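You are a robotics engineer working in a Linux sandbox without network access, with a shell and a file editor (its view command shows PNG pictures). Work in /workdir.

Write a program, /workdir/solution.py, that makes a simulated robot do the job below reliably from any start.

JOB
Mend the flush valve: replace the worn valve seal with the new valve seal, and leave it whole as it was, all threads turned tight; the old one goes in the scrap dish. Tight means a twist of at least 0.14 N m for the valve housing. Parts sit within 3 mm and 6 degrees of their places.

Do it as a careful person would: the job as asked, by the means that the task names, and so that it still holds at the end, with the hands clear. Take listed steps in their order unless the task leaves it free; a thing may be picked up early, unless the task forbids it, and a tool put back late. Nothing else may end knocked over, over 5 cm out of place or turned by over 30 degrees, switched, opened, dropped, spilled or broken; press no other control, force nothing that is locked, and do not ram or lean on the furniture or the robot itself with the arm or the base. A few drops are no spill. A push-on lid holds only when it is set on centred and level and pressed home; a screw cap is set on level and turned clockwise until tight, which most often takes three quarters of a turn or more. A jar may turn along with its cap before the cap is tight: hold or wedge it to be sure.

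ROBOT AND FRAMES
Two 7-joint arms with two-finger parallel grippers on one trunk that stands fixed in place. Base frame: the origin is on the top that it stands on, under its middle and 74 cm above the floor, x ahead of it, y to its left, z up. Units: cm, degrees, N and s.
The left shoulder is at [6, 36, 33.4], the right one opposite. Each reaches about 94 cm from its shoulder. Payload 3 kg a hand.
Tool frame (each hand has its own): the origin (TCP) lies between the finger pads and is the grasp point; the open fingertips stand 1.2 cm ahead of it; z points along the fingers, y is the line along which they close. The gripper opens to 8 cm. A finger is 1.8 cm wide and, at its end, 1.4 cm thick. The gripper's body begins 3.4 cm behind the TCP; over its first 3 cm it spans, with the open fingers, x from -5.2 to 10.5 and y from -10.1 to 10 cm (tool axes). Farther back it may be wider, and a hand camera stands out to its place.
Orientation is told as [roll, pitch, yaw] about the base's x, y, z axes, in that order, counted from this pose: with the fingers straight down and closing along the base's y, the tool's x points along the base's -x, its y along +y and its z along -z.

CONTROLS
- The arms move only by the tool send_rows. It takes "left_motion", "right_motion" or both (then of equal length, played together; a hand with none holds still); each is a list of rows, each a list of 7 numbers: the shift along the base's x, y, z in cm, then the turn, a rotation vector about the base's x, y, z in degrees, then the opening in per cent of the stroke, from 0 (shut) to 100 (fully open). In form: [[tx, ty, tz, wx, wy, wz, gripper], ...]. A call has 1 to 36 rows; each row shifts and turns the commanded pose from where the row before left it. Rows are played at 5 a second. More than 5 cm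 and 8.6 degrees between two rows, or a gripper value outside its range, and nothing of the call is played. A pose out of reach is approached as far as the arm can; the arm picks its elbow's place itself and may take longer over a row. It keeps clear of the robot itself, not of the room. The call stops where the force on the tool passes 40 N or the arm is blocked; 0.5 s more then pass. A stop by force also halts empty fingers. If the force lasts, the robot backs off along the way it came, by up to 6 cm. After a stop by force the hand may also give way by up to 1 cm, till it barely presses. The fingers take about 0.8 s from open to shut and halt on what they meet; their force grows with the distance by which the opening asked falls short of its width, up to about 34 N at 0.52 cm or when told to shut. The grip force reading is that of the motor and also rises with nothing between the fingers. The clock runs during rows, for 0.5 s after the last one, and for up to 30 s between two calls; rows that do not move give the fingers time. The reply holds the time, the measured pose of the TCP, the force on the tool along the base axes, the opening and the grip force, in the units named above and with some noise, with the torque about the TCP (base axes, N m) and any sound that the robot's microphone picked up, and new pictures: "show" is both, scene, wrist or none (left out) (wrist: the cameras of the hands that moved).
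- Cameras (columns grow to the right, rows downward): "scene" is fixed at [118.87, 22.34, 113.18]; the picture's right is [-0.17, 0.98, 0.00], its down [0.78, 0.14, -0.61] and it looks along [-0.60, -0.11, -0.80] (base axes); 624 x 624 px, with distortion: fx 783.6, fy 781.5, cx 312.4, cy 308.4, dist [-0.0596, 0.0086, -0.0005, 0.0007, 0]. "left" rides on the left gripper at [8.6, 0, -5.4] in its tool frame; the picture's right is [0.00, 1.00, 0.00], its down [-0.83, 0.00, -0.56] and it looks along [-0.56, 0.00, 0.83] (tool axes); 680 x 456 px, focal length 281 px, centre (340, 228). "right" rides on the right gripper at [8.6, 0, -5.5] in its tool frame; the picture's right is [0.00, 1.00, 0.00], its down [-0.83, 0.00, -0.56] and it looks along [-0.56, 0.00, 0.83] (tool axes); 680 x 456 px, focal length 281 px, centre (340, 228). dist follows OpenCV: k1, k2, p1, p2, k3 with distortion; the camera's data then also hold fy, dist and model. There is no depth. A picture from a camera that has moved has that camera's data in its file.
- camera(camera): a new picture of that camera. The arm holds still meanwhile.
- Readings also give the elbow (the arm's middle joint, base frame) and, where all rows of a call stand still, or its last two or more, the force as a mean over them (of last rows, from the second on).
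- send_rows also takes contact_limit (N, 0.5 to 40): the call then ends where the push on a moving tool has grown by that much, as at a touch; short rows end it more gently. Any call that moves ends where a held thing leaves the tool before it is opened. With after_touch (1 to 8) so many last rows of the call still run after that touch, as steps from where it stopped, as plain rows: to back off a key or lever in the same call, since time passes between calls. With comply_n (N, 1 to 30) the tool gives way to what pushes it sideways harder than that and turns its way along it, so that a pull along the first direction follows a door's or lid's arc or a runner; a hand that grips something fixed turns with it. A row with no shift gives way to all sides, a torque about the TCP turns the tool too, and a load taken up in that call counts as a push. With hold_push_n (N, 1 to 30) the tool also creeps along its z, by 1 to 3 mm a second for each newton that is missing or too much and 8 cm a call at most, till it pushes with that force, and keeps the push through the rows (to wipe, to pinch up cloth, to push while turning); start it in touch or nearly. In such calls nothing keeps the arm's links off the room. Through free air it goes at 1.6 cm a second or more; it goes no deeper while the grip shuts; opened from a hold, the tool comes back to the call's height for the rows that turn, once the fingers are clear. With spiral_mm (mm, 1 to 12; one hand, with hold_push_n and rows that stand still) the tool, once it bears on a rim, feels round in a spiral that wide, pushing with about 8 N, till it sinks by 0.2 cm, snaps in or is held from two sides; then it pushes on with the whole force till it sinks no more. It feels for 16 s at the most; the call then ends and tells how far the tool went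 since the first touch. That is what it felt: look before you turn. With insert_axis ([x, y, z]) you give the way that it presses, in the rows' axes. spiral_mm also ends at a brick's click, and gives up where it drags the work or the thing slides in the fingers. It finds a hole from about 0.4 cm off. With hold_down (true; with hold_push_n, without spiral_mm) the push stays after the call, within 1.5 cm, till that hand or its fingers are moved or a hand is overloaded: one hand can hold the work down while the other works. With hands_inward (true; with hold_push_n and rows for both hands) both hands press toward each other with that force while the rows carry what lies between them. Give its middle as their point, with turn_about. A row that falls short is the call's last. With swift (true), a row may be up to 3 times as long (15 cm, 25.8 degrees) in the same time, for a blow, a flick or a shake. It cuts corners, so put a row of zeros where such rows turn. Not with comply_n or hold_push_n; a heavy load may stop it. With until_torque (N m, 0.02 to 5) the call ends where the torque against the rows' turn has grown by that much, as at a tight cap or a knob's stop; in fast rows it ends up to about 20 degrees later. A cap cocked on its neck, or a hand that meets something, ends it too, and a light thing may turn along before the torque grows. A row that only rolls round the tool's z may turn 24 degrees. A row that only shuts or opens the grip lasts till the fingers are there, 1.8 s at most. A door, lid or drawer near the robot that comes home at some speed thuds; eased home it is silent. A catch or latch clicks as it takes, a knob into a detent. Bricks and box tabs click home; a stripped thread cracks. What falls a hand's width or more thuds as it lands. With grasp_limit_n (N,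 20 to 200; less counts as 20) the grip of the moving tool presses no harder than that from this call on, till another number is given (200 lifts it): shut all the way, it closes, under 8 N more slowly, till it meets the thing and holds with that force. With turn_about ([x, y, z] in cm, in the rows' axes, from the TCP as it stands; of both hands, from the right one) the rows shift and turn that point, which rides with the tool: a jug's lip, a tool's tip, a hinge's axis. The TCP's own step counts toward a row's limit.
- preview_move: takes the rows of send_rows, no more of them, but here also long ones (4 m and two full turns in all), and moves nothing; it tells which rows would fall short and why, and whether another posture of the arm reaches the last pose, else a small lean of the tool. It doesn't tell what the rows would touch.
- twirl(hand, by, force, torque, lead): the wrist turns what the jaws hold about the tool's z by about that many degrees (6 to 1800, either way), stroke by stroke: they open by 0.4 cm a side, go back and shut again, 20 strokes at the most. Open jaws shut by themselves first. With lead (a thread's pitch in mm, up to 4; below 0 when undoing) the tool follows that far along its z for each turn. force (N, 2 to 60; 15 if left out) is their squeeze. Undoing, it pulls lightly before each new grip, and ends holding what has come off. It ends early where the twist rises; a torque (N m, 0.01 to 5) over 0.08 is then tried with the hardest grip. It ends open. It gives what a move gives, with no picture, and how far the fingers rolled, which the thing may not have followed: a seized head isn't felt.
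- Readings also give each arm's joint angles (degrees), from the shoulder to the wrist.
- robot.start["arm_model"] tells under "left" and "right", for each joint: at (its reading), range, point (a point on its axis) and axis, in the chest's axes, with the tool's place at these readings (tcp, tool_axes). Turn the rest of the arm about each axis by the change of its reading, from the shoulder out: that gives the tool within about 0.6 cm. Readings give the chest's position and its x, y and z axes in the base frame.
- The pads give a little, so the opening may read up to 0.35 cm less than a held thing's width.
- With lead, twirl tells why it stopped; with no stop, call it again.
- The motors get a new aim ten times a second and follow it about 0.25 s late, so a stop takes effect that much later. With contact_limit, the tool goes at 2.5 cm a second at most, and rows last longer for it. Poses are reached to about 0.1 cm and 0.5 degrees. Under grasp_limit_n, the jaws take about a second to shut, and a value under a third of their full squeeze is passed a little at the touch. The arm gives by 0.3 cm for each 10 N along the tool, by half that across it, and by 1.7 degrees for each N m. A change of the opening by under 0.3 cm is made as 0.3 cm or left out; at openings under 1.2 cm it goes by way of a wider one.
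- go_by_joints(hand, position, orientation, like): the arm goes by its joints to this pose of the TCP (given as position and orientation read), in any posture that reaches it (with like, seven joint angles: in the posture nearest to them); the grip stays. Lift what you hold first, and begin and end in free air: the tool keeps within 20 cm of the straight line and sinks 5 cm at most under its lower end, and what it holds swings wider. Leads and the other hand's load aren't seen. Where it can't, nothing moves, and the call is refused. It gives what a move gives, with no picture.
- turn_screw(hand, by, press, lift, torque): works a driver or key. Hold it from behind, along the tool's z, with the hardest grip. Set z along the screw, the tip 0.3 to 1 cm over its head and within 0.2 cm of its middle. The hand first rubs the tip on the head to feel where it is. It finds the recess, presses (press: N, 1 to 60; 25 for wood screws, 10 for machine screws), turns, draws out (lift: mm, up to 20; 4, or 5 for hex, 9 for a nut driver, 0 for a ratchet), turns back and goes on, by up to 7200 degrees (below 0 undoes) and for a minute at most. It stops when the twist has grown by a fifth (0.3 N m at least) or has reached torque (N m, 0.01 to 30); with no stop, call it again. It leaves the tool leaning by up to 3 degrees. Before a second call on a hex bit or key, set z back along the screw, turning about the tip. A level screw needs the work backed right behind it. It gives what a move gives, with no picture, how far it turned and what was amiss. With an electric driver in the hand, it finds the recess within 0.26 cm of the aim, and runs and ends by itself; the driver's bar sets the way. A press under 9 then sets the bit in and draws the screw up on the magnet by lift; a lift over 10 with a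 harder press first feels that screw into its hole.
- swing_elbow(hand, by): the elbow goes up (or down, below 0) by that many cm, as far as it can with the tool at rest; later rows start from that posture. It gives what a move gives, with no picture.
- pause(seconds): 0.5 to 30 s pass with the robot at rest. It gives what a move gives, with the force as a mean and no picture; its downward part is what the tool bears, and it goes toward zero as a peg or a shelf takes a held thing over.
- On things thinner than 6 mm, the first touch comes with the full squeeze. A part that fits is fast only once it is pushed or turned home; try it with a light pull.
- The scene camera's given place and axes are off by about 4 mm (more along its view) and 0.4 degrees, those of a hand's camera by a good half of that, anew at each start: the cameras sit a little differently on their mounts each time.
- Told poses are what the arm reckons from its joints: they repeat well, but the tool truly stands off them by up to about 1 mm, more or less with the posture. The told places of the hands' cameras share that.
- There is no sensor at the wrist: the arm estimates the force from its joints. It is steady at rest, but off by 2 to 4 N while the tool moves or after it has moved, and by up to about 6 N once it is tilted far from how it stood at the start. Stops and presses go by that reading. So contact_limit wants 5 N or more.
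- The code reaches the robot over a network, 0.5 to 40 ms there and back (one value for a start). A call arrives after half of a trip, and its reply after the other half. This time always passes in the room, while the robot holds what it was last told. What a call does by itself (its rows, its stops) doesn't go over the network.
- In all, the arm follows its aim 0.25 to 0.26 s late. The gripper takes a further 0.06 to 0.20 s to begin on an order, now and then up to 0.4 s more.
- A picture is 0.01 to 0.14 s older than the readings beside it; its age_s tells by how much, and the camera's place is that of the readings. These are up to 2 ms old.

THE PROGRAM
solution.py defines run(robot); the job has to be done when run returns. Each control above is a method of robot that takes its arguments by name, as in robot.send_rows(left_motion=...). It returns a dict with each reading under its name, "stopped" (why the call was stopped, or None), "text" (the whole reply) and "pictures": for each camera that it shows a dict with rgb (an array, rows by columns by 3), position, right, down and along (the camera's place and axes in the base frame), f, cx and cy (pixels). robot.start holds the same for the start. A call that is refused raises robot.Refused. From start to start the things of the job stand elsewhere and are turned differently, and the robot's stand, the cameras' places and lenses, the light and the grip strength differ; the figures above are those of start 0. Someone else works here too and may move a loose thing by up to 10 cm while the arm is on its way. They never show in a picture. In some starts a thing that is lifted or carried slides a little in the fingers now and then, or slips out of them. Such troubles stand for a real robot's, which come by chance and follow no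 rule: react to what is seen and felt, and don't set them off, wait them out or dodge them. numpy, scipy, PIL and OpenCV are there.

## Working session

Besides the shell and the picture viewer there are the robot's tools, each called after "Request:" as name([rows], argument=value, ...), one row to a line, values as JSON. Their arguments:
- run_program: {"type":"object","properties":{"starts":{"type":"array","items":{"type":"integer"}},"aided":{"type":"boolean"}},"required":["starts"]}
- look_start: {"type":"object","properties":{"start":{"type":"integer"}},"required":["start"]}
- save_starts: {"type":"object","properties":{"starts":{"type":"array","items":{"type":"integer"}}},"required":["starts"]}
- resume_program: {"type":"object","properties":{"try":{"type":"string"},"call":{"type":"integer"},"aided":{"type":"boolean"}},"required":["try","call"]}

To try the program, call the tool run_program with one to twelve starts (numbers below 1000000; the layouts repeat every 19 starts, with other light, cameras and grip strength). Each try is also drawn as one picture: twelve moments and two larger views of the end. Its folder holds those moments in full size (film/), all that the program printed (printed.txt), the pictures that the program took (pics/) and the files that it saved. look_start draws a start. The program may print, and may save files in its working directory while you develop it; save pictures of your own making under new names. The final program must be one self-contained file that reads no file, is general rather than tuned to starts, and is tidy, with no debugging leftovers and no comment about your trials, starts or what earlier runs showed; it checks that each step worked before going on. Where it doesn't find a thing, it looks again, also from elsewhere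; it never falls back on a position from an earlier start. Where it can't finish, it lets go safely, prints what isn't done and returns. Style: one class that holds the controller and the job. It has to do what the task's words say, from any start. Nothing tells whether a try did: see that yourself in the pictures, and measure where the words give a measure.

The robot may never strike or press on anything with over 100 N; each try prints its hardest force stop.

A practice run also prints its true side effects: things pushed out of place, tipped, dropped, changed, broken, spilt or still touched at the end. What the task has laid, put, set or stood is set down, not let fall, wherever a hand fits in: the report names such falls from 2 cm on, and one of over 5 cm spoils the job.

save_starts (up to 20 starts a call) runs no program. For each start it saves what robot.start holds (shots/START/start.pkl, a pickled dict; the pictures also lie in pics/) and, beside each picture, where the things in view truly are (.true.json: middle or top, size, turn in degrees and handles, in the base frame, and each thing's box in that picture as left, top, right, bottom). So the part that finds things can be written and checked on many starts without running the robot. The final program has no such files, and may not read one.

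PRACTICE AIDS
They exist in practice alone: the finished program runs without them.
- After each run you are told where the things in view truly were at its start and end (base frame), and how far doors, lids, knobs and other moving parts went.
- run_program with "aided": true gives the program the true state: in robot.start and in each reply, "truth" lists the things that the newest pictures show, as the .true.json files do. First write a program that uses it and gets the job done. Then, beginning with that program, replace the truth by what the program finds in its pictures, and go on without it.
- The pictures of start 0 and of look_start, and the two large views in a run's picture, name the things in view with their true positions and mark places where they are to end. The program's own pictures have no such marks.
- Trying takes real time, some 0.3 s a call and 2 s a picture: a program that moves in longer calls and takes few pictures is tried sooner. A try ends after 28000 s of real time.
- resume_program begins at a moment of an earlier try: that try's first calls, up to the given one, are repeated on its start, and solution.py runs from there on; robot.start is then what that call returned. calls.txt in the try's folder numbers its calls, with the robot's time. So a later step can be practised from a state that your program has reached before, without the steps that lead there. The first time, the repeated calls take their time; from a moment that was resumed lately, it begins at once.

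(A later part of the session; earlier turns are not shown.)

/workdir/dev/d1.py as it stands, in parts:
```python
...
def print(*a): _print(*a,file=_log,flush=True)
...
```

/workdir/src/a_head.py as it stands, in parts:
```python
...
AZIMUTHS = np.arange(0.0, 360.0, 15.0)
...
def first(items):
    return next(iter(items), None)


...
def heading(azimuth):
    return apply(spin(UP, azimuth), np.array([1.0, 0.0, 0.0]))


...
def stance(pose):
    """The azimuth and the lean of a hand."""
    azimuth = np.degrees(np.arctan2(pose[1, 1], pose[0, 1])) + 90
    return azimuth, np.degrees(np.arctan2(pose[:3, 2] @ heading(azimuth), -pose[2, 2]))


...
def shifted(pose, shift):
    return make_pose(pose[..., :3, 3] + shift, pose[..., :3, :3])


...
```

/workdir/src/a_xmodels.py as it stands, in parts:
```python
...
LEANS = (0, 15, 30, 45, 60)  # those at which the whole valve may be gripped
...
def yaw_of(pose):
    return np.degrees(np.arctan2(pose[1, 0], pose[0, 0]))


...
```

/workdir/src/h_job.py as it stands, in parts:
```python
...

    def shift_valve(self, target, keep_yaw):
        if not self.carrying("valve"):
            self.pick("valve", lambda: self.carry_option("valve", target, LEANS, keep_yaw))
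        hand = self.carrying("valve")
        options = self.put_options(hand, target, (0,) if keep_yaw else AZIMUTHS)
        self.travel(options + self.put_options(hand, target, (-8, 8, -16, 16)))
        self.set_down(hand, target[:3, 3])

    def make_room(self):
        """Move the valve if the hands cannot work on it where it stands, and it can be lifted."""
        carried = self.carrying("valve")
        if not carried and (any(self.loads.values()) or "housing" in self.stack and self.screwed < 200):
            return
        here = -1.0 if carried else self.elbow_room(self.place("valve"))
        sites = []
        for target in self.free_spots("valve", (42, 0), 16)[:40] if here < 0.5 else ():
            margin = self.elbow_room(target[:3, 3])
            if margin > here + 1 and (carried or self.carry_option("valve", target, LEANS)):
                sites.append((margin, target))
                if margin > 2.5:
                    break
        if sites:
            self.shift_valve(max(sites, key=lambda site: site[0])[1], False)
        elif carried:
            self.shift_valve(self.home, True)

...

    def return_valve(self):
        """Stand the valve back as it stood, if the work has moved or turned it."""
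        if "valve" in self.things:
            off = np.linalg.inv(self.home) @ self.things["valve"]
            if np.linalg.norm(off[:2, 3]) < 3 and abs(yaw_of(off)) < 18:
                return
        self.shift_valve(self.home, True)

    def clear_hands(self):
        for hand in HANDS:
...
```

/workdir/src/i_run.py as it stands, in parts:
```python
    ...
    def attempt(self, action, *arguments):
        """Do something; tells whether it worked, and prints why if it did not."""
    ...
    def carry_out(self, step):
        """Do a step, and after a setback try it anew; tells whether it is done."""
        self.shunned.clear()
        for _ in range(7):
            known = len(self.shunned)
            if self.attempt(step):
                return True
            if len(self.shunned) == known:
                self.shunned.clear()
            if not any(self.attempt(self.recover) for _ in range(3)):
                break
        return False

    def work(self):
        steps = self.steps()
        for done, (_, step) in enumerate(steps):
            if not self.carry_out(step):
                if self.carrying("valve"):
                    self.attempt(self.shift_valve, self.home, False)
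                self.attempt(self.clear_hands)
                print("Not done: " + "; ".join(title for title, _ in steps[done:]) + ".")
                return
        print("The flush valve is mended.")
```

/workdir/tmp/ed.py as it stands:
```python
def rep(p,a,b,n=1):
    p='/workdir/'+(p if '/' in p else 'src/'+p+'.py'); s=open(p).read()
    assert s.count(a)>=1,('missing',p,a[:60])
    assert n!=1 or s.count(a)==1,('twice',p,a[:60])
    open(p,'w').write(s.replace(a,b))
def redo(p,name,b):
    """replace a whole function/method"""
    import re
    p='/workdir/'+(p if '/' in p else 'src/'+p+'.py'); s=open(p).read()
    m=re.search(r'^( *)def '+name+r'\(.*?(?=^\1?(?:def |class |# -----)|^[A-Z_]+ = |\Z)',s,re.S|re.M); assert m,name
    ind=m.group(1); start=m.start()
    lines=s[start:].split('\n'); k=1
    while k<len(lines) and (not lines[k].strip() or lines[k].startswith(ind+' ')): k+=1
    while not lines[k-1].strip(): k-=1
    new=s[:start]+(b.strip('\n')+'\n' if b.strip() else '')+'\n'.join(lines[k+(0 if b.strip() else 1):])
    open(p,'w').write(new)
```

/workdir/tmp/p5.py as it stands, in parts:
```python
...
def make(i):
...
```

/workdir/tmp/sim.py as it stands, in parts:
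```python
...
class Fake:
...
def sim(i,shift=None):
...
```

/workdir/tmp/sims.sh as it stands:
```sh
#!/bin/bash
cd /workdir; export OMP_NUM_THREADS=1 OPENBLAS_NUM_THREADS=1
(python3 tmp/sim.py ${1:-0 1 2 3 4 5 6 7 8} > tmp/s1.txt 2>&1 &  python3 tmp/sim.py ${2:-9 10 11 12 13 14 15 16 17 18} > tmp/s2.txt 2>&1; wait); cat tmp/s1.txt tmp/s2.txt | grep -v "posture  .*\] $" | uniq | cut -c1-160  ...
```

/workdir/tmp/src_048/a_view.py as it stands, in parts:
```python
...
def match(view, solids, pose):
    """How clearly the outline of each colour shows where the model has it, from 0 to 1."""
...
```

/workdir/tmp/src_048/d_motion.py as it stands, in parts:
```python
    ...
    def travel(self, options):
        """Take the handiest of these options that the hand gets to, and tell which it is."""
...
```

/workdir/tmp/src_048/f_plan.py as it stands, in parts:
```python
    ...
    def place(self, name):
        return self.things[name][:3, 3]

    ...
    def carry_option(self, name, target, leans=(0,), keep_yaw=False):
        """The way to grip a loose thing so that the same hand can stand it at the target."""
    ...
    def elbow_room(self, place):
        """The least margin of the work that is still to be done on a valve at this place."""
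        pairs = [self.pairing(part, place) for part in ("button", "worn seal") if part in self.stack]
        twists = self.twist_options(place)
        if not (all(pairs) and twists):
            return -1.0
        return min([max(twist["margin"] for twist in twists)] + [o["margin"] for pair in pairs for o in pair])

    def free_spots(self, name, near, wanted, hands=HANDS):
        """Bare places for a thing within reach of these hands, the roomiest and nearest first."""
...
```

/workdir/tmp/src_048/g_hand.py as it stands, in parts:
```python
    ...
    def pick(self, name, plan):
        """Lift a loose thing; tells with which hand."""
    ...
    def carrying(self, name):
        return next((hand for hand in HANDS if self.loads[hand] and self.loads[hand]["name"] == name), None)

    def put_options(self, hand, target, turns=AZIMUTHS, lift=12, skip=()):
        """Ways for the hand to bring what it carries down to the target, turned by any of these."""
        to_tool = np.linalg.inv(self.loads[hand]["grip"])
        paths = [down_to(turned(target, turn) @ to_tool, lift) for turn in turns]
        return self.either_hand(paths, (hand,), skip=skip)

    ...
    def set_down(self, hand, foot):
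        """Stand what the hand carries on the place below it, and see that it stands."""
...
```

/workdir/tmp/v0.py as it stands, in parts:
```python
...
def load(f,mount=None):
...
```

```bash
cd /workdir; ls runs/048_start62 runs/049_start62 | head -40; ls runs | tr '\n' ' '; echo; cat runs/048_*/printed.txt | sort | uniq -c; grep -h "Setback" runs/*/log.txt | sed 's/left\|right/H/' | sort | uniq -c | sort -rn | head -40
```

```text
runs/048_start62:
calls.txt
film
film.png
pics
printed.txt
solution.py

runs/049_start62:
calls.txt
film
film.png
full_0.pkl
full_1.pkl
full_10.pkl
full_11.pkl
full_12.pkl
full_2.pkl
full_3.pkl
full_4.pkl
full_5.pkl
full_6.pkl
full_7.pkl
full_8.pkl
full_9.pkl
full_r344.pkl
full_r378.pkl
log.txt
pics
printed.txt
solution.py
state_0.pkl
state_1.pkl
state_10.pkl
state_11.pkl
state_12.pkl
state_2.pkl
state_3.pkl
state_4.pkl
state_5.pkl
002_start0 003_start0 004_start16 005_start16 006_start16 007_start16 008_start16 009_start16 010_start16 011_start16 012_start16 013_start16 014_start16 015_start16 016_start16 017_start16 018_start16 019_start16 020_start0 020_start15 021_start1 021_start2 021_start3 021_start4 021_start5 021_start6 021_start7 021_start8 021_start9 022_start10 022_start11 022_start12 022_start13 022_start14 022_start16 022_start17 022_start18 023_start16 024_start1 024_start16 025_start16 026_start16 027_start16 028_start16 029_start16 030_start16 031_start0 031_start1 031_start14 031_start2 031_start4 031_start7 032_start1 032_start14 032_start15 032_start2 032_start5 032_start7 033_start21 033_start22 033_start24 033_start27 033_start28 033_start30 033_start31 033_start37 034_start30 035_start30 036_start30 037_start30 038_start24 038_start37 038_start38 038_start39 038_start41 038_start42 038_start44 038_start45 038_start48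 038_start51 038_start54 038_start55 039_start42 040_start42 041_start42 042_start42 043_start51 044_start54 045_start44 046_start54 047_start41 048_start59 048_start60 048_start61 048_start62 048_start65 048_start66 048_start68 048_start69 048_start70 048_start71 048_start72 048_start75 049_start62 049_start65 049_start75 
      1 Not done: lay the worn seal in the scrap dish; put the new seal on; push the seal home with the plunger; set the housing on; turn the housing tight; press the button on; stand the valve back in its place; take the hands clear.
      1 Not done: stand the valve back in its place; take the hands clear.
      1 Setback: no hand gets to work at the seal
      1 Setback: the button has moved
      8 Setback: the hand does not get to its work
      1 Setback: the left hand was stopped at its work: stopped in row 9 (left hand): the held thing left the tool; the commanded pose is now the measured one
      3 Setback: the right hand has missed the worn seal
      1 Setback: the seal does not slide down the rod
      1 Setback: the seal has slid in the fingers
      5 Setback: the worn seal is not where it was
     10 The flush valve is mended.
     11 Setback: the H hand has missed the worn seal
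      9 Setback: the valve is nowhere to be seen
      8 Setback: the seal has slid in the fingers
      7 Setback: the H hand has missed the seal
      6 Setback: the seal does not go on the rod
      5 Setback: there is no place for the plunger
      5 Setback: the H hand was stopped on its way: stopped in row 6 (right hand): the force on the tool changed by as much as was asked; the commanded pose now lies on the row's line, as far along as the tool got
      5 Setback: the H hand does not get to its work
      4 Setback: the H hand was stopped on its way: stopped in row 24 (left hand): the force on the tool changed by as much as was asked; the commanded pose now lies on the row's line, as far along as the tool got
      3 Setback: the H hand was stopped on its way: stopped in row 9 (right hand): the force on the tool changed by as much as was asked (hand on the other arm); the commanded pose now lies on the row's line, as far along as the tool got
      3 Setback: the H hand was stopped on its way: stopped in row 6 (left hand): the force on the tool changed by as much as was asked; the commanded pose now lies on the row's line, as far along as the tool got
      3 Setback: the H hand has missed the base
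      3 Setback: no hand gets to work at the seal
      2 Setback: the button does not go on the rod
      2 Setback: the H hand was stopped on its way: stopped in row 10 (right hand): the force on the tool changed by as much as was asked (hand on the other arm); the commanded pose now lies on the row's line, as far along as the tool got
      2 Setback: no hand gets to work at the valve
      1 Setback: the worn seal does not come up the rod
      1 Setback: the valve has moved
      1 Setback: the housing has moved
      1 Setback: the housing does not go down on its thread
      1 Setback: the hand does not get to its work
      1 Setback: the button has moved
      1 Setback: the button does not hold
      1 Setback: the H hand was stopped on its way: stopped in row 8 (right hand): the force on the tool changed by as much as was asked; the commanded pose now lies on the row's line, as far along as the tool got
      1 Setback: the H hand was stopped on its way: stopped in row 3 (right hand): the force on the tool passed its limit at 62 N (the readings are from after the stop); the commanded pose is now the measured one
      1 Setback: the H hand was stopped on its way: stopped in row 3 (right hand): the force on the tool passed its limit at 45 N (the readings are from after the stop); the commanded pose is now the measured one
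      1 Setback: the H hand was stopped on its way: stopped in row 24 (left hand): the force on the tool passed its limit at 40 N (the readings are from after the stop); the commanded pose is now the measured one
      1 Setback: the H hand was stopped on its way: stopped in row 2 (right hand): the force on the tool passed its limit at 48 N (the readings are from after the stop); the commanded pose is now the measured one
      1 Setback: the H hand was stopped on its way: stopped in row 2 (left hand): the force on the tool passed its limit at 40 N (the readings are from after the stop); the commanded pose is now the measured one
      1 Setback: the H hand was stopped at its work: stopped in row 6 (right hand): the held thing left the tool; the commanded pose is now the measured one
      1 Setback: the H hand was stopped at its work: stopped in row 6 (left hand): the force on the tool passed its limit at 40 N (the readings are from after the stop); the commanded pose is now the measured one
      1 Setback: the H hand was stopped at its work: stopped in row 5 (right hand): the force on the tool passed its limit at 50 N (the readings are from after the stop); the commanded pose is now the measured one
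      1 Setback: the H hand was stopped at its work: stopped in row 36 (right hand): the held thing left the tool; the commanded pose is now the measured one
      1 Setback: the H hand has lost the seal
      1 Setback: the H hand has lost the plunger
      1 Setback: the H hand has lost the button
```

```bash
cd /workdir; python3 - <<'E'
import glob,re,numpy as np
# big jumps of spotted things between consecutive looks (someone else moving them)
for f in sorted(glob.glob('runs/0[34]*/log.txt')):
    last={}
    for l in open(f):
        m=re.match(r'\s+spot#(\d+) (valve|seal|dish|worn seal|button|housing|plunger) (\d+) \[([^\]]*)\]',l)
        if m:
            p=np.array(m.group(4).split(),float); n=m.group(2)
            if m.group(3)=='14' and n in last: print(f.split('/')[1],'call',m.group(1),n,np.round(np.linalg.norm(p-last[n]),1))
            last[n]=p
E
```

```text
030_start16 call 277 housing 7.4
031_start14 call 210 valve 6.4
032_start14 call 225 valve 8.9
032_start2 call 404 valve 7.0
033_start28 call 310 valve 9.1
038_start44 call 227 valve 6.4
038_start54 call 458 button 5.3
```

```bash
cd /workdir; cp -r src tmp/src_049; python3 - <<'E'
import sys; sys.path.insert(0,'tmp')
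from ed import *
redo('h_job','shift_valve','''
    def shift_valve(self, targets, keep_yaw):
        """Carry the valve to the first of these poses that a hand gets to with room to spare."""
        def ease(option):
            return min(option["margin"], 1.5)

        def plan():
            options = (self.carry_option("valve", target, LEANS, keep_yaw) for target in targets)
            return max(filter(None, options), key=ease, default=None)

        hand, options = self.carrying("valve") or self.pick("valve", plan), []
        for turns in ((0,) if keep_yaw else AZIMUTHS, (-8, 8, -16, 16)):
            ways = [option for target in targets for option in self.put_options(hand, target, turns)]
            options += sorted(ways, key=ease, reverse=True)
        self.set_down(hand, (self.travel(options)["path"][-1] @ self.loads[hand]["grip"])[:3, 3])

    def homes(self):
        """The poses in which the valve counts as standing in its place, the very one first."""
        return [self.home, *shifted(self.home, 2.2 * heading(AZIMUTHS[::4]))]
''')
rep('h_job','''            self.shift_valve(max(sites, key=lambda site: site[0])[1], False)
        elif carried:
            self.shift_valve(self.home, True)''','''            self.shift_valve([max(sites, key=lambda site: site[0])[1]], False)
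        elif carried:
            self.shift_valve(self.homes(), False)''')
redo('h_job','return_valve','''
    def return_valve(self):
        """Stand the valve back as it stood, if the work has moved or turned it."""
        if self.carrying("valve"):  # the grip has not served, so it is set down for a new one
            self.make_room()
        off = np.linalg.inv(self.home) @ self.things["valve"]
        if np.linalg.norm(off[:2, 3]) > 3 or abs(yaw_of(off)) > 18:
            self.shift_valve(self.homes(), True)
''')
rep('i_run','''                if self.carrying("valve"):
                    self.attempt(self.shift_valve, self.home, False)
''','''                if self.carrying("valve"):
                    self.attempt(self.make_room)
''')
rep('i_run','for _ in range(7):','for _ in range(10):')
E
sed -n '/def make_room/,/def over_valve/p' src/h_job.py; sed -n 1,30p tmp/p5.py
```

```text
    def make_room(self):
        """Move the valve if the hands cannot work on it where it stands, and it can be lifted."""
        carried = self.carrying("valve")
        if not carried and (any(self.loads.values()) or "housing" in self.stack and self.screwed < 200):
            return
        here = -1.0 if carried else self.elbow_room(self.place("valve"))
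        sites = []
        for target in self.free_spots("valve", (42, 0), 16)[:40] if here < 0.5 else ():
            margin = self.elbow_room(target[:3, 3])
            if margin > here + 1 and (carried or self.carry_option("valve", target, LEANS)):
                sites.append((margin, target))
                if margin > 2.5:
                    break
        if sites:
            self.shift_valve([max(sites, key=lambda site: site[0])[1]], False)
        elif carried:
            self.shift_valve(self.homes(), False)

    def over_valve(self, plan):
import types
exec(open('tmp/v0.py').read())
exec(''.join(open(f).read() for f in sorted(glob.glob('src/[b-y]_*.py'))))
def make(i):
    s=pickle.load(open(f'shots/{i}/start.pkl','rb'))
    j=ValveJob(types.SimpleNamespace(start=s))
    M={h:calib(i,h) for h in HANDS}
    V=[load(f'surv/{i}/{h}{k}.pkl',M) for h in HANDS for k in range(3)]
    for n in("valve","seal","dish"): assert j.spot(V,n,(35,0),55)
    j.things['tray']=j.home=j.things['seal']; j.chart(V)
    j.reading.update(pickle.load(open(f'surv/{i}/scene.pkl','rb'))['state'])
    j.resting={h:j.standing(h) for h in HANDS}
    return j
if __name__=='__main__':
  for i in map(int,sys.argv[1:] or range(19)):
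    j=make(i); t=time.time(); V=j.place('valve')
    o=f'{i} V {V[:2]} room {j.elbow_room(V):.1f}'
    for p in('button','worn seal'):
        r=j.pairing(p,V); o+=f' | {p[:4]} '+(f"H {r[0]['hand']} {AZIMUTHS[r[0]['number']]:.0f} {r[0]['margin']:.1f} {r[1]['margin']:.1f}" if r else '-')
    s=j.seal_option(); o+=' | seal '+(f"{s['hand']} lean {stance(s['path'][0])[1]:.0f} m {s['margin']:.1f}" if s else 'NONE')
    c=j.carry_option('seal',shifted(j.things['valve'],UP*3.4)); o+=' direct '+str(c and c['hand'])
    print(o,'t',round(time.time()-t,1))
```

```bash
cd /workdir; python3 - <<'E'
import sys; sys.path.insert(0,'tmp')
from ed import *
redo('h_job','make_room','''
    def make_room(self):
        """Move the valve if the hands cannot work on it where it stands, and it can be lifted."""
        def gets_there(target):
            return self.put_options(carrier, target) if carrier else self.carry_option("valve", target, LEANS)

        carrier = self.carrying("valve")
        if not carrier and (any(self.loads.values()) or "housing" in self.stack and self.screwed < 200):
            return
        here = -1.0 if carrier else self.elbow_room(self.place("valve"))
        sites = []
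        for target in self.free_spots("valve", (42, 0), 16)[:40] if here < 0.5 else ():
            margin = self.elbow_room(target[:3, 3])
            if margin > here + 1 and gets_there(target):
                sites.append((margin, target))
                if margin > 2.5:
                    break
        if sites:
            self.shift_valve([max(sites, key=lambda site: site[0])[1]], False)
        elif carrier:
            self.shift_valve(self.homes(), False)
''')
E
cat > tmp/t22.py <<'E'
exec(open('tmp/sim.py').read().split("if __name__")[0])
j=make(5); j.__class__=Sim; j.robot=Fake(j)
st=pickle.load(open('runs/049_start62/full_11.pkl','rb')); r=j.robot; j.__dict__.update(st); j.robot=r
t=time.time()
for h in j.homes():
    o=j.carry_option('valve',h,LEANS,True); print(h[:2,3].round(1), o and (o['hand'],np.round(stance(o['path'][0])),round(o['margin'],1)))
print(time.time()-t)
print(j.carry_out(j.return_valve), j.place('valve'), yaw_of(j.things['valve']), j.home[:3,3], yaw_of(j.home), time.time()-t)
E
python3 tmp/t22.py; tmp/sims.sh "2 5 9" "12 15 18"
```

```text
START 2 [ 8.9 19.1] -1.0
 valve right [ 32. -31.] lean 45; button left [24. 2.]; housing left [48. 34.]; plunger left [64. 33.]; worn seal left [ 20. -15.] lean 45; seal right [15. -2.] lean -20; posture left [-26 23 94 156 -44 34 -43] [-25 24 93 156 -46 35 -41] FAILED
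Setback: no hand gets to work at the seal
 posture seal right [-32 39 95 159 -62 45 -92] [ 19 -5 33 159 6 25 47] 
 seal right [30. -6.]; posture seal left [-75 -13 137 140 17 31 48] [ 28 59 63 79 -53 73 -41] 
 valve right [10. 17.] lean 60; done 71 s rows 2257 joint moves 19
START 5 [ 6.6 16.7] -1.0
 posture valve right [ -7 19 88 144 -60 11 -142] [ 9 -20 3 153 -16 73 -25] 
 valve right [ 36. -34.] lean 30; button left [ 50. -27.]; posture housing left [ 40 58 53 58 -43 81 8] [51 48 -8 64 6 68 -1] 
 housing left [ 58. -20.]; plunger left [ 33. -21.]; worn seal left [ 18. -19.] lean 45; seal right [20. 4.] lean 48; valve right [ 8. 15.] lean 60; done 42 s rows 1907 joint moves 19
START 9 [35.5 3.4] 0.1
 valve right [40. -2.]; button left [64. 3.]; housing right [57. 6.]; plunger right [56. -8.]; worn seal left [52. 20.] lean 45; seal left [ 34. -24.] lean 35; valve right [35. 3.]; done 33 s rows 1703 joint moves 2
START 12 [38.7 10.5] -1.0
 valve right [42. -0.]; button left [64. 6.]; housing left [58. -4.]; plunger left [ 30. -33.]; worn seal left [59. 27.] lean 45; posture valve right [ 90 1 -45 133 1 46 -91] [ 2 17 55 120 -18 51 -89] 
 valve right [39. 10.]; done 36 s rows 1682 joint moves 4
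START 15 [21.4 17.6] -1.0
 valve right [ 42. -24.]; button left [30. -6.]; posture housing left [ 21 43 52 85 -35 70 -42] [ 44 60 5 43 -4 78 -73] 
 housing left [ 62. -21.]; plunger left [ 32. -15.]; worn seal left [ 18. -19.] lean 45; posture seal left [ 54 -34 -77 165 -36 84 20] [ 65 14 -5 135 1 80 -1] 
 seal left [22. 8.] lean 48; valve right [24. 18.]; done 39 s rows 1960 joint moves 11
START 18 [27.7 3.8] -1.0
 valve right [42. 0.]; button left [ 34. -18.]; housing left [62. 6.]; plunger right [30. -4.]; worn seal left [55. 28.] lean 45; seal left [75. 22.] lean 35; posture valve right [-21 2 66 133 -2 46 -88] [ 5 -15 57 143 17 46 -73] 
 valve right [28. 4.]; done 24 s rows 1844 joint moves 3Traceback (most recent call last):
  File "/workdir/tmp/t22.py", line 1, in <module>
    exec(open('tmp/sim.py').read().split("if __name__")[0])
    ~~~~^^^^^^^^^^^^^^^^^^^^^^^^^^^^^^^^^^^^^^^^^^^^^^^^^^^
  File "<string>", line 2
    exec(open('tmp/p5.py').read().split("
                                        ^
SyntaxError: unterminated string literal (detected at line 2)
```

```bash
cd /workdir; sed -i '1s/.*/exec(open("tmp\/sim.py").read().rsplit("if __name__",1)[0])/' tmp/t22.py; python3 tmp/t22.py
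```

```text
[ 6.8 16.5] ('left', array([219.,  30.]), np.float64(0.1))
[ 9.  16.5] ('left', array([234.,  30.]), np.float64(0.2))
[ 7.9 18.4] ('left', array([219.,  45.]), np.float64(0.5))
[ 5.7 18.4] None
[ 4.6 16.5] None
[ 5.7 14.6] ('left', array([-51.,  60.]), np.float64(0.1))
[ 7.9 14.6] ('left', array([-51.,  60.]), np.float64(1.1))
4.003870487213135
   posture  left [ 84  54 -28  61  24  69  -9] [  75   36  -13   91 -118    8  -49] 
   posture valve left [  80   37  -20   90 -118    6  -45] [-10 -47  58 165  55 116   7] 
   down valve left [ 8. 15.] lean 60
True [ 7.88 14.6  -0.  ] 76.6809716063929 [ 6.78 16.5   0.  ] 76.68096633115712 8.741823434829712
```

```bash
cd /workdir; sed -i 's/2.2 \* heading(AZIMUTHS\[::4\])/2.5 * heading(AZIMUTHS[::3])/' src/h_job.py; python3 tmp/t22.py; tmp/build.sh; cp -r src tmp/src_050; python3 -m pyflakes solution.py 2>/dev/null; awk 'length>120' solution.py | wc -l
```

```text
[ 6.8 16.5] ('left', array([219.,  30.]), np.float64(0.1))
[ 9.3 16.5] ('left', array([234.,  30.]), np.float64(0.3))
[ 8.5 18.3] ('left', array([219.,  45.]), np.float64(0.7))
[ 6.8 19. ] ('left', array([219.,  45.]), np.float64(0.4))
[ 5.  18.3] None
[ 4.3 16.5] None
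[ 5.  14.7] None
[ 6.8 14. ] ('left', array([-51.,  60.]), np.float64(0.8))
[ 8.5 14.7] ('left', array([219.,  30.]), np.float64(0.3))
4.855639934539795
   posture  left [ 84  54 -28  61  24  69  -9] [  75   36  -13   91 -118    8  -49] 
   posture valve left [  80   37  -20   90 -118    6  -45] [-10 -45  57 164  54 114   7] 
   down valve left [ 9. 15.] lean 60
True [ 8.54 14.73 -0.  ] 76.6809799982713 [ 6.78 16.5   0.  ] 76.68096633115712 11.055312871932983
1859 solution.py
0
```

Request:
run_program(starts=[76,77,78,79,80,81,82,83,84,85,86,87])

```text
start 76: the program ran to its end; ended at 818 s after 550 calls; force stops 0; side effects: none; picture: runs/050_start76/film.png
truly, at the start (base frame, cm): valve base middle [41.4, 8.8, 6.9], turned 59.0 degrees; new valve seal middle [14.2, -9.2, 1.1], turned 34.0 degrees; valve housing middle [41.4, 8.8, 7.3], turned 59.0 degrees; flush button middle [41.4, 8.8, 13.4], turned 59.0 degrees; scrap dish top [53.3, 24.7, 0.4], turned -98.0 degrees; valve leaflet middle [24.3, 25.3, 13.3], turned 50.0 degrees; scrap dish middle [53.3, 24.7, 1.1], turned 82.0 degrees
truly, at the end (base frame, cm): valve base middle [41.5, 8.8, 6.9], turned 57.0 degrees; valve housing middle [41.5, 8.8, 7.3], turned 65.0 degrees; flush button middle [41.5, 8.8, 13.4], turned 57.0 degrees; worn valve seal middle [54.1, 25.2, 1.1], turned 49.0 degrees; scrap dish top [53.5, 24.2, 0.4], turned -101.0 degrees
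Setback: the left hand was stopped on its way: stopped in row 6 (left hand): the force on the tool changed by as much as was asked; the commanded pose now lies on the row's line, as far along as the tool got
The flush valve is mended.

start 77: the program ran to its end; ended at 793 s after 504 calls; force stops 0; side effects: none; picture: runs/050_start77/film.png
truly, at the start (base frame, cm): valve base middle [34.0, -1.1, 6.9], turned 23.0 degrees; new valve seal middle [20.2, -15.6, 1.1], turned 16.0 degrees; valve housing middle [34.0, -1.1, 7.3], turned 23.0 degrees; flush button middle [34.0, -1.1, 13.4], turned 23.0 degrees; scrap dish top [59.7, 22.8, 0.4], turned -121.0 degrees; scrap dish middle [59.7, 22.8, 1.1], turned 59.0 degrees; valve leaflet middle [25.1, 22.1, 13.3], turned 32.0 degrees
truly, at the end (base frame, cm): valve base middle [33.6, -0.7, 6.9], turned 10.0 degrees; new valve seal middle [33.7, -0.7, 4.1], turned 87.0 degrees; valve housing middle [33.6, -0.7, 7.3], turned 120.0 degrees; flush button middle [33.6, -0.7, 13.4], turned 8.0 degrees; worn valve seal middle [59.2, 22.2, 1.1], turned 63.0 degrees; scrap dish top [59.7, 22.9, 0.4], turned -121.0 degrees
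The flush valve is mended.

start 78: the program ran to its end; ended at 1041 s after 681 calls; force stops 0; side effects: none; picture: runs/050_start78/film.png
truly, at the start (base frame, cm): valve base middle [9.1, 18.9, 6.9], turned -55.0 degrees; new valve seal middle [22.7, 36.3, 1.1], turned -78.0 degrees; valve housing middle [9.1, 18.9, 7.3], turned -55.0 degrees; flush button middle [9.1, 18.9, 13.4], turned -55.0 degrees; scrap dish top [19.9, -15.8, 0.4], turned 70.0 degrees; valve leaflet middle [45.5, -0.9, 13.3], turned -76.0 degrees; yellow t-shirt middle [40.9, 65.0, 4.2], its own corners (two of the hem, then the upper outer ends) [[40.8, 72.3, 0.5], [42.3, 65.0, 0.5], [31.5, 59.6, 0.5], [49.4, 69.9, 0.5]], the middle of its top edge [40.0, 57.0, 1.1], 19% lying open; small washing basket middle [41.0, 65.0, 4.3], turned -180.0 degrees; spares tray middle [22.7, 36.3, 0.6], turned -78.0 degrees
truly, at the end (base frame, cm): valve base middle [10.8, 17.2, 6.9], turned -56.0 degrees; valve housing middle [10.8, 17.2, 7.3], turned 81.0 degrees; flush button middle [10.8, 17.2, 13.4], turned -56.0 degrees; worn valve seal middle [20.7, -16.2, 1.1], turned -21.0 degrees; scrap dish top [19.9, -16.0, 0.4], turned 70.0 degrees; yellow t-shirt middle [40.9, 65.0, 4.2], its own corners (two of the hem, then the upper outer ends) [[40.8, 72.3, 0.5], [42.3, 65.0, 0.5], [31.5, 59.6, 0.5], [49.4, 69.9, 0.5]], the middle of its top edge [40.0, 57.0, 1.1], 19% lying open
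Setback: no hand gets to work at the seal
Setback: no hand gets to work at the seal
The flush valve is mended.

start 79: the program ran to its end; ended at 762 s after 505 calls; force stops 0; side effects: none; picture: runs/050_start79/film.png
truly, at the start (base frame, cm): valve base middle [43.0, 8.7, 6.9], turned 98.0 degrees; new valve seal middle [17.7, -12.9, 1.1], turned 45.0 degrees; valve housing middle [43.0, 8.7, 7.3], turned 98.0 degrees; flush button middle [43.0, 8.7, 13.4], turned 98.0 degrees; scrap dish top [58.3, 24.4, 0.4], turned -110.0 degrees; scrap dish middle [58.3, 24.4, 1.1], turned 70.0 degrees; valve leaflet middle [24.6, 24.5, 13.3], turned 31.0 degrees; spares tray middle [17.7, -12.9, 0.6], turned 45.0 degrees
truly, at the end (base frame, cm): valve base middle [42.7, 8.3, 6.9], turned 96.0 degrees; new valve seal middle [42.7, 8.3, 4.1], turned 91.0 degrees; valve housing middle [42.7, 8.3, 7.3], turned 148.0 degrees; flush button middle [42.7, 8.3, 13.4], turned 95.0 degrees; worn valve seal middle [58.6, 23.7, 1.1], turned 0.0 degrees; scrap dish top [58.3, 24.7, 0.4], turned -110.0 degrees
The flush valve is mended.

start 80: the program ran to its end; ended at 816 s after 546 calls; force stops 0; side effects: none; picture: runs/050_start80/film.png
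truly, at the start (base frame, cm): valve base middle [40.2, -4.9, 6.9], turned 25.0 degrees; new valve seal middle [16.6, -14.4, 1.1], turned 43.0 degrees; valve housing middle [40.2, -4.9, 7.3], turned 25.0 degrees; flush button middle [40.2, -4.9, 13.4], turned 25.0 degrees; scrap dish top [65.1, 27.0, 0.4], turned -123.0 degrees; valve leaflet middle [29.0, 26.2, 13.3], turned 47.0 degrees; scrap dish middle [65.1, 27.0, 1.1], turned 57.0 degrees
truly, at the end (base frame, cm): valve base middle [40.6, -5.4, 6.9], turned 25.0 degrees; valve housing middle [40.6, -5.4, 7.3], turned 94.0 degrees; flush button middle [40.6, -5.4, 13.4], turned 26.0 degrees; worn valve seal middle [64.9, 27.7, 1.1], turned 2.0 degrees; scrap dish top [64.9, 27.1, 0.4], turned -122.0 degrees
Setback: the plunger has slid in the fingers
Setback: the left hand has lost the plunger
The flush valve is mended.

start 81: the program ran to its end; ended at 927 s after 608 calls; force stops 0; side effects: none; picture: runs/050_start81/film.png
truly, at the start (base frame, cm): valve base middle [6.8, 16.5, 6.9], turned -104.0 degrees; new valve seal middle [19.9, 40.4, 1.1], turned -77.0 degrees; valve housing middle [6.8, 16.5, 7.3], turned -104.0 degrees; flush button middle [6.8, 16.5, 13.4], turned -104.0 degrees; scrap dish top [17.9, -19.8, 0.4], turned 127.0 degrees; valve leaflet middle [45.5, 12.2, 13.3], turned -110.0 degrees; yellow t-shirt middle [40.9, 65.0, 4.2], its own corners (two of the hem, then the upper outer ends) [[40.8, 72.3, 0.5], [42.3, 65.0, 0.5], [31.5, 59.6, 0.5], [49.4, 69.9, 0.5]], the middle of its top edge [40.0, 57.0, 1.1], 19% lying open; small washing basket middle [41.0, 65.0, 4.3], turned -180.0 degrees; spares tray middle [19.9, 40.4, 0.6],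 turned -77.0 degrees
truly, at the end (base frame, cm): valve base middle [6.3, 13.8, 6.9], turned -121.0 degrees; valve housing middle [6.3, 13.8, 7.3], turned -86.0 degrees; flush button middle [6.3, 13.8, 13.4], turned -121.0 degrees; worn valve seal middle [17.9, -18.9, 1.1], turned -9.0 degrees; scrap dish top [18.1, -19.8, 0.4], turned 127.0 degrees
The flush valve is mended.

start 82: the program ran to its end; ended at 735 s after 499 calls; force stops 0; side effects: none; picture: runs/050_start82/film.png
truly, at the start (base frame, cm): valve base middle [42.7, -4.4, 6.9], turned 73.0 degrees; new valve seal middle [16.9, -14.5, 1.1], turned 31.0 degrees; valve housing middle [42.7, -4.4, 7.3], turned 73.0 degrees; flush button middle [42.7, -4.4, 13.4], turned 73.0 degrees; scrap dish top [65.3, 27.8, 0.4], turned -136.0 degrees; scrap dish middle [65.3, 27.8, 1.1], turned 44.0 degrees; valve leaflet middle [32.5, 30.0, 13.3], turned 59.0 degrees
truly, at the end (base frame, cm): valve base middle [42.7, -4.7, 6.9], turned 72.0 degrees; valve housing middle [42.7, -4.7, 7.3], turned 156.0 degrees; flush button middle [42.7, -4.7, 13.4], turned 72.0 degrees; worn valve seal middle [65.3, 28.5, 1.1], turned 48.0 degrees; scrap dish top [65.1, 27.5, 0.4], turned -135.0 degrees
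The flush valve is mended.

start 83: the program ran to its end; ended at 694 s after 469 calls; force stops 0; side effects: none; picture: runs/050_start83/film.png
truly, at the start (base frame, cm): valve base middle [49.1, -17.4, 6.9], turned 92.0 degrees; new valve seal middle [44.1, -32.6, 1.1], turned 105.0 degrees; valve housing middle [49.1, -17.4, 7.3], turned 92.0 degrees; flush button middle [49.1, -17.4, 13.4], turned 92.0 degrees; spares tray middle [44.1, -32.6, 0.6], turned 105.0 degrees; scrap dish middle [39.8, 26.0, 1.1], turned 55.0 degrees; yellow t-shirt middle [24.1, -59.9, 4.2], its own corners (two of the hem, then the upper outer ends) [[24.1, -67.3, 0.5], [22.7, -60.0, 0.5], [33.4, -54.6, 0.5], [15.6, -64.9, 0.5]], the middle of its top edge [25.0, -52.0, 1.1], 19% lying open; valve leaflet middle [20.9, -5.5, 13.3], turned 95.0 degrees; small washing basket middle [24.0, -60.0, 4.3], turned 0.0 degrees
truly, at the end (base frame, cm): valve base middle [47.9, -17.2, 6.9], turned 79.0 degrees; valve housing middle [47.9, -17.2, 7.3], turned -145.0 degrees; flush button middle [47.9, -17.2, 13.4], turned 79.0 degrees; worn valve seal middle [40.1, 25.3, 1.1], turned -106.0 degrees; scrap dish top [39.7, 26.1, 0.4], turned -125.0 degrees; yellow t-shirt middle [24.1, -59.9, 4.2], its own corners (two of the hem, then the upper outer ends) [[24.1, -67.3, 0.5], [22.7, -60.0, 0.5], [33.4, -54.6, 0.5], [15.6, -64.9, 0.5]], the middle of its top edge [25.0, -52.0, 1.1], 19% lying open; small washing basket middle [24.0, -60.0, 4.3], turned 0.0 degrees
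The flush valve is mended.

start 84: the program ran to its end; ended at 755 s after 516 calls; force stops 0; side effects: none; picture: runs/050_start84/film.png
truly, at the start (base frame, cm): valve base middle [53.0, 8.9, 6.9], turned 95.0 degrees; new valve seal middle [23.6, -14.9, 1.1], turned 40.0 degrees; valve housing middle [53.0, 8.9, 7.3], turned 95.0 degrees; flush button middle [53.0, 8.9, 13.4], turned 95.0 degrees; scrap dish top [62.5, 26.8, 0.4], turned -123.0 degrees; scrap dish middle [62.5, 26.8, 1.1], turned 57.0 degrees; valve leaflet middle [25.0, 19.5, 13.3], turned 32.0 degrees; spares tray middle [23.6, -14.9, 0.6], turned 40.0 degrees
truly, at the end (base frame, cm): valve base middle [53.0, 9.0, 6.9], turned 94.0 degrees; valve housing middle [53.0, 9.0, 7.3], turned -173.0 degrees; flush button middle [53.0, 9.0, 13.4], turned 85.0 degrees; worn valve seal middle [62.6, 27.7, 1.1], turned 102.0 degrees; scrap dish top [62.4, 26.9, 0.4], turned -122.0 degrees
Setback: the left hand has lost the plunger
The flush valve is mended.

start 85: the program ran to its end; ended at 810 s after 541 calls; force stops 0; side effects: none; picture: runs/050_start85/film.png
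truly, at the start (base frame, cm): valve base middle [35.6, 3.6, 6.9], turned 17.0 degrees; new valve seal middle [11.2, -18.6, 1.1], turned 8.0 degrees; valve housing middle [35.6, 3.6, 7.3], turned 17.0 degrees; flush button middle [35.6, 3.6, 13.4], turned 17.0 degrees; scrap dish top [51.7, 19.3, 0.4], turned -142.0 degrees; scrap dish middle [51.7, 19.3, 1.1], turned 38.0 degrees; valve leaflet middle [23.7, 24.0, 13.3], turned 59.0 degrees
truly, at the end (base frame, cm): valve base middle [35.6, 3.6, 6.9], turned 17.0 degrees; new valve seal middle [35.7, 3.7, 4.1], turned 89.0 degrees; valve plunger middle [35.6, 3.5, 8.0], turned 6.0 degrees; valve float middle [35.6, 3.6, 6.6], turned 6.0 degrees; valve housing middle [35.6, 3.6, 7.3], turned 160.0 degrees; flush button middle [35.6, 3.6, 13.4], turned 17.0 degrees; worn valve seal middle [51.8, 20.3, 1.1], turned -5.0 degrees; scrap dish top [51.4, 19.0, 0.4], turned -141.0 degrees
The flush valve is mended.

start 86: the program ran to its end; ended at 876 s after 555 calls; force stops 1, the hardest at 40 N; side effects: none; picture: runs/050_start86/film.png
truly, at the start (base frame, cm): valve base middle [40.9, 5.9, 6.9], turned 38.0 degrees; new valve seal middle [13.7, -9.4, 1.1], turned 8.0 degrees; valve housing middle [40.9, 5.9, 7.3], turned 38.0 degrees; flush button middle [40.9, 5.9, 13.4], turned 38.0 degrees; scrap dish top [56.1, 25.9, 0.4], turned -115.0 degrees; valve leaflet middle [32.0, 32.0, 13.3], turned 41.0 degrees; scrap dish middle [56.1, 25.9, 1.1], turned 65.0 degrees
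truly, at the end (base frame, cm): valve base middle [40.7, 6.8, 6.9], turned 25.0 degrees; valve housing middle [40.7, 6.8, 7.3], turned 58.0 degrees; flush button middle [40.7, 6.8, 13.4], turned 26.0 degrees; worn valve seal middle [56.0, 25.9, 1.1], turned -180.0 degrees; scrap dish top [56.1, 25.9, 0.4], turned -115.0 degrees
Setback: the left hand was stopped on its way: stopped in row 2 (left hand): the force on the tool passed its limit at 40 N (the readings are from after the stop); the commanded pose is now the measured one
The flush valve is mended.

start 87: the program ran to its end; ended at 735 s after 477 calls; force stops 1, the hardest at 40 N; side effects: none; picture: runs/050_start87/film.png
truly, at the start (base frame, cm): valve base middle [52.6, -14.5, 6.9], turned 105.0 degrees; new valve seal middle [45.1, -35.7, 1.1], turned 99.0 degrees; valve housing middle [52.6, -14.5, 7.3], turned 105.0 degrees; flush button middle [52.6, -14.5, 13.4], turned 105.0 degrees; scrap dish top [43.6, 16.0, 0.4], turned -109.0 degrees; spares tray middle [45.1, -35.7, 0.6], turned 99.0 degrees; scrap dish middle [43.6, 16.0, 1.1], turned 71.0 degrees; valve leaflet middle [21.8, -3.8, 13.3], turned 93.0 degrees
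truly, at the end (base frame, cm): valve base middle [53.1, -14.4, 6.9], turned 101.0 degrees; new valve seal middle [53.2, -14.4, 4.1], turned 115.0 degrees; valve plunger middle [53.2, -14.5, 8.0], turned 71.0 degrees; valve float middle [53.1, -14.4, 6.6], turned 71.0 degrees; valve housing middle [53.1, -14.4, 7.3], turned 142.0 degrees; flush button middle [53.1, -14.4, 13.4], turned 102.0 degrees; worn valve seal middle [44.5, 14.8, 1.1], turned -98.0 degrees; scrap dish top [43.8, 16.2, 0.4], turned -108.0 degrees; yellow t-shirt middle [24.1, -59.9, 4.2], its own corners (two of the hem, then the upper outer ends) [[24.1, -67.3, 0.5], [22.7, -60.0, 0.5], [33.4, -54.6, 0.5], [15.6, -64.9, 0.5]], the middle of its top edge [25.0, -52.0, 1.1], 19% lying open; small washing basket middle [24.0, -60.0, 4.3], turned 0.0 degrees
Setback: the housing has moved
The flush valve is mended.
```

```bash
cd /workdir; cat tmp/pv.py; ls runs/050_start84/pics | wc -l; ls runs/050_start84/pics | tail -40 | tr '\n' ' '; tail -75 runs/050_start84/calls.txt | tr '\n' ';'
```

```text
import sys,cv2,numpy as np,glob
# pv.py out cols run:n[:x0,y0,x1,y1] ... from pics/
ims=[]
for a in sys.argv[3:]:
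    p=a.split(':'); im=cv2.imread(glob.glob(f'runs/{p[0]}/pics/{int(p[1]):03d}_*.png')[0])
    if len(p)>2:
        x0,y0,x1,y1=map(int,p[2].split(',')); im=im[y0:y1,x0:x1]
    im=cv2.resize(im,(600,int(600*im.shape[0]/im.shape[1])),interpolation=cv2.INTER_CUBIC).copy()
    cv2.putText(im,a,(5,15),0,.5,(0,255,0),1); ims.append(im)
c=int(sys.argv[2]); H=max(i.shape[0] for i in ims)
ims=[np.pad(i,((0,H-i.shape[0]),(0,0),(0,0))) for i in ims]
while len(ims)%c: ims.append(ims[0]*0)
cv2.imwrite(sys.argv[1],np.vstack([np.hstack(ims[i:i+c]) for i in range(0,len(ims),c)]))
186
433_left.json 433_left.png 446_left.json 446_left.png 455_left.json 455_left.png 463_left.json 463_left.png 471_left.json 471_left.png 480_left.json 480_left.png 488_left.json 488_left.png 496_left.json 496_left.png 505_left.json 505_left.png 513_left.json 513_left.png 517_left.json 517_left.png 520_left.json 520_left.png 525_left.json 525_left.png 530_left.json 530_left.png 542_left.json 542_left.png 543_left.json 543_left.png 546_left.json 546_left.png 549_left.json 549_left.png 558_left.json 558_left.png 564_left.json 564_left.png 442 645.9 s send_rows;443 646.8 s send_rows;444 648.6 s send_rows;445 650.5 s send_rows;446 652.7 s send_rows;447 655.3 s send_rows;448 657.2 s send_rows;449 657.2 s camera;450 659.0 s send_rows;451 660.0 s send_rows;452 661.3 s send_rows;453 663.2 s send_rows;454 665.5 s send_rows;455 667.2 s send_rows;456 668.5 s send_rows;457 668.6 s camera;458 670.0 s send_rows;459 670.9 s send_rows;460 672.7 s send_rows;461 674.6 s send_rows;462 677.5 s send_rows;463 679.3 s send_rows;464 680.6 s send_rows;465 680.6 s camera;466 682.6 s send_rows;467 685.6 s send_rows;468 685.6 s preview_move;469 685.6 s camera;470 686.8 s send_rows;471 688.5 s send_rows;472 688.5 s camera;473 689.7 s send_rows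;474 691.4 s send_rows;475 692.7 s send_rows;476 694.5 s send_rows;477 694.6 s camera;478 696.5 s send_rows;479 699.6 s send_rows;480 699.6 s preview_move;481 699.6 s camera;482 701.6 s send_rows;483 702.8 s send_rows;484 703.7 s send_rows;485 705.6 s send_rows;486 706.7 s send_rows;487 707.9 s send_rows;488 710.9 s send_rows;489 714.5 s send_rows;490 715.7 s send_rows;491 716.8 s send_rows;492 718.3 s send_rows;493 718.3 s camera;494 718.5 s camera;495 727.0 s send_rows;496 727.0 s preview_move;497 727.0 s camera;498 728.2 s send_rows;499 729.8 s send_rows;500 729.8 s camera;501 731.0 s send_rows;502 733.8 s send_rows;503 734.9 s send_rows;504 736.5 s send_rows;505 738.6 s send_rows;506 740.5 s send_rows;507 740.6 s preview_move;508 740.6 s camera;509 742.3 s send_rows;510 743.9 s send_rows;511 746.2 s send_rows;512 747.3 s send_rows;513 749.2 s send_rows;514 749.3 s camera;515 754.9 s send_rows;516 755.0 s preview_move;
```

View /workdir/runs/050_start84/film.png

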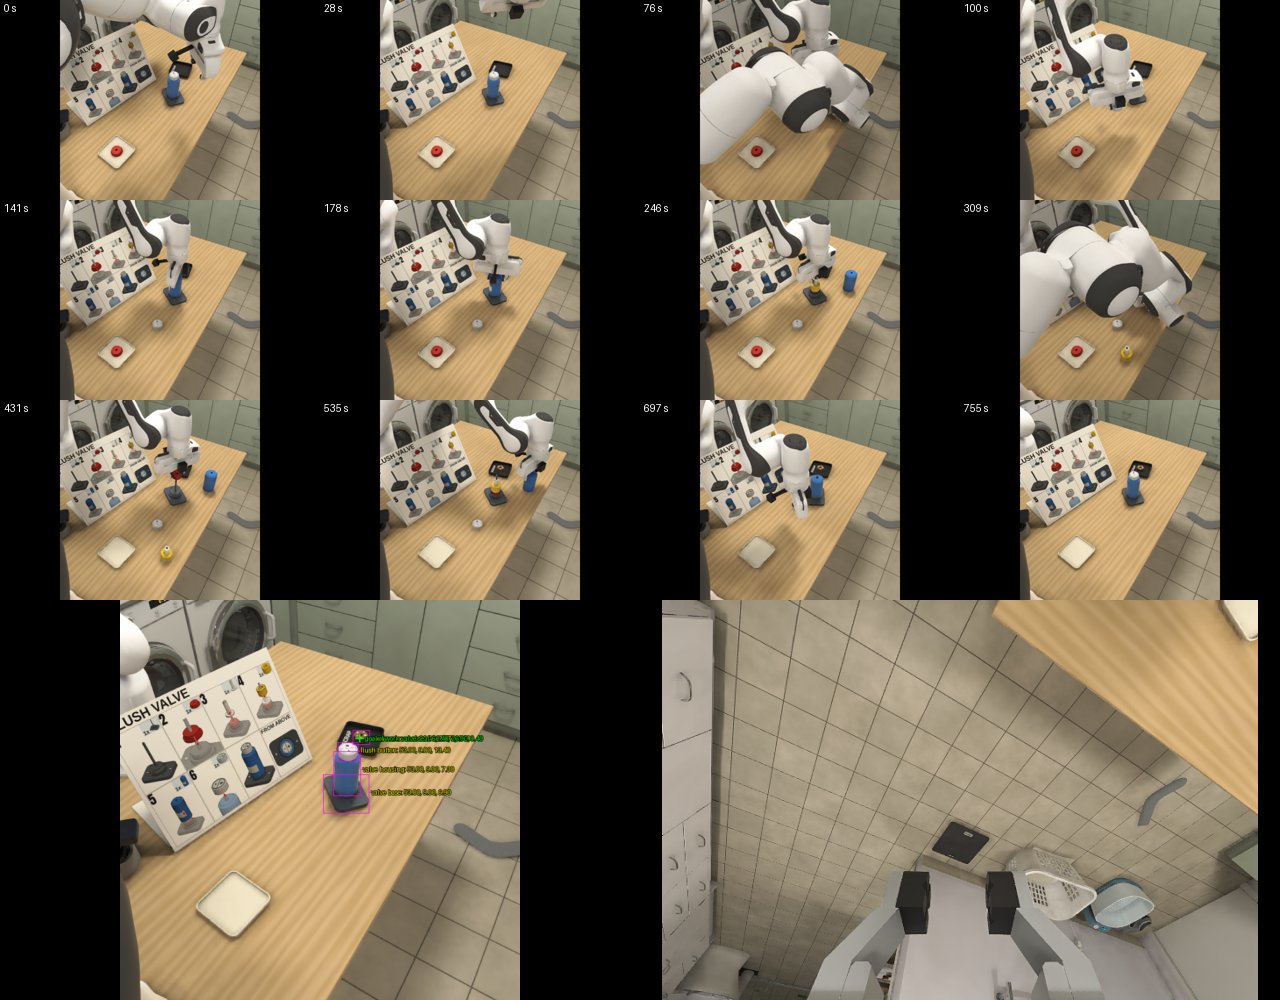

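```bash
cd /workdir; python3 - <<'E'
import glob,json,numpy as np
for f in sorted(glob.glob('runs/050_start84/pics/*.json')):
    d=json.load(open(f)); 
    k=[x for x in d if 'pos' in x][0]
    r=np.array(d['right']); print(f.split('/')[-1][:-5],np.round(d[k],0),round(np.degrees(np.arctan2(r[1],r[0]))),end=' | ')
E
```

```text
000_left [50. 35. 37.] 90 | 000_right [48. -6. 34.] 90 | 000_scene [ 31. -59.  74.] -13 | 008_right [ 21. -11.  55.] 135 | 012_right [54. -9. 53.] 165 | 015_right [ 49. -45.  53.] 135 | 021_left [22. 11. 55.] 30 | 025_left [55.  9. 53.] 0 | 028_left [51. 46. 53.] 15 | 035_right [62. -6. 31.] 30 | 040_left [51. 17. 28.] 10 | 049_left [52. 17. 23.] 10 | 057_left [52. 17. 24.] 10 | 058_left [52. 17. 24.] 10 | 060_left [52. 17. 24.] 10 | 065_left [52. 17. 24.] 10 | 075_left [41.  2. 19.] 4 | 082_left [41.  2. 19.] 4 | 086_left [47. 14. 33.] 60 | 089_left [47. 14. 22.] 60 | 101_left [46.  8. 17.] 100 | 110_left [51.  1. 17.] 156 | 120_left [51.  1. 17.] 156 | 129_left [51.  2. 17.] 156 | 138_left [51.  2. 17.] 156 | 147_left [50.  1. 17.] 156 | 156_left [51.  1. 17.] 156 | 165_left [51.  1. 17.] 156 | 174_left [51.  1. 17.] 156 | 178_left [47. 14. 17.] 60 | 180_left [47. 14. 19.] 60 | 185_left [66. 16. 27.] 47 | 192_left [66. 16. 27.] 47 | 195_left [50. 17. 30.] 28 | 198_left [50. 17. 22.] 28 | 204_left [50. 17. 16.] 28 | 209_left [ 44. -13.  23.] -15 | 215_left [ 44. -13.  23.] -15 | 222_right [59. -8. 31.] 15 | 225_left [54.  7. 32.] 175 | 229_left [54.  7. 27.] 175 | 268_left [62. 25. 23.] 174 | 269_left [62. 25. 23.] 174 | 277_left [63. 26. 24.] 174 | 280_left [24. -6. 19.] 0 | 283_left [24. -6. 10.] 0 | 289_left [24. -6.  7.] 0 | 293_left [52. 18. 25.] 13 | 300_left [53. 18. 21.] 13 | 327_left [52. 17. 19.] 13 | 330_left [52. 17. 24.] 13 | 331_left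 [52. 17. 24.] 13 | 334_left [56. 17. 30.] -9 | 344_left [ 44. -13.  24.] -15 | 347_left [ 44. -13.  15.] -15 | 352_left [ 44. -13.  11.] -15 | 358_left [ 46. -19.  43.] -60 | 362_left [ 44. -13.  24.] -15 | 365_left [ 44. -13.  15.] -15 | 369_left [ 44. -13.  23.] -15 | 372_left [ 44. -13.  15.] -15 | 377_left [ 44. -13.  11.] -15 | 381_left [48. 14. 29.] 51 | 394_left [48. 14. 16.] 51 | 398_left [48. 14. 24.] 51 | 399_left [48. 14. 24.] 51 | 402_left [68. 18. 27.] 30 | 405_left [68. 18. 18.] 30 | 411_left [68. 18. 15.] 30 | 415_left [48. 14. 33.] 52 | 425_left [48. 14. 24.] 52 | 426_left [48. 14. 24.] 52 | 430_left [46. 11. 33.] 75 | 433_left [46. 11. 22.] 75 | 446_left [46. 11. 17.] 74 | 455_left [46. 11. 17.] 75 | 463_left [46. 11. 17.] 75 | 471_left [46. 11. 17.] 75 | 480_left [46. 11. 17.] 74 | 488_left [46. 11. 17.] 75 | 496_left [46. 11. 17.] 75 | 505_left [48.  3. 17.] 130 | 513_left [49.  2. 17.] 141 | 517_left [33. -6. 19.] 90 | 520_left [33. -6. 10.] 90 | 525_left [33. -6.  7.] 90 | 530_left [46. 11. 25.] 74 | 542_left [46. 11. 24.] 74 | 543_left [46. 11. 24.] 74 | 546_left [46.  8. 29.] 90 | 549_left [46.  8. 23.] 90 | 558_left [45.  6. 29.] 109 | 564_left [45.  6. 29.] 109 | 
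```

```bash
cd /workdir; R=050_start84; C=240,180,440,380; python3 tmp/pv.py tmp/o.png 4 $R:49:$C $R:57:$C $R:75:$C $R:82:$C $R:517:$C $R:520:$C $R:525:$C $R:530:$C $R:542:$C $R:549:$C $R:558:$C $R:564:$C; python3 -c "
import cv2; im=cv2.imread('/workdir/tmp/o.png'); cv2.imwrite('/workdir/tmp/o.png',cv2.resize(im,None,fx=.6,fy=.6,interpolation=cv2.INTER_AREA))"
```

```text
(no output)
```

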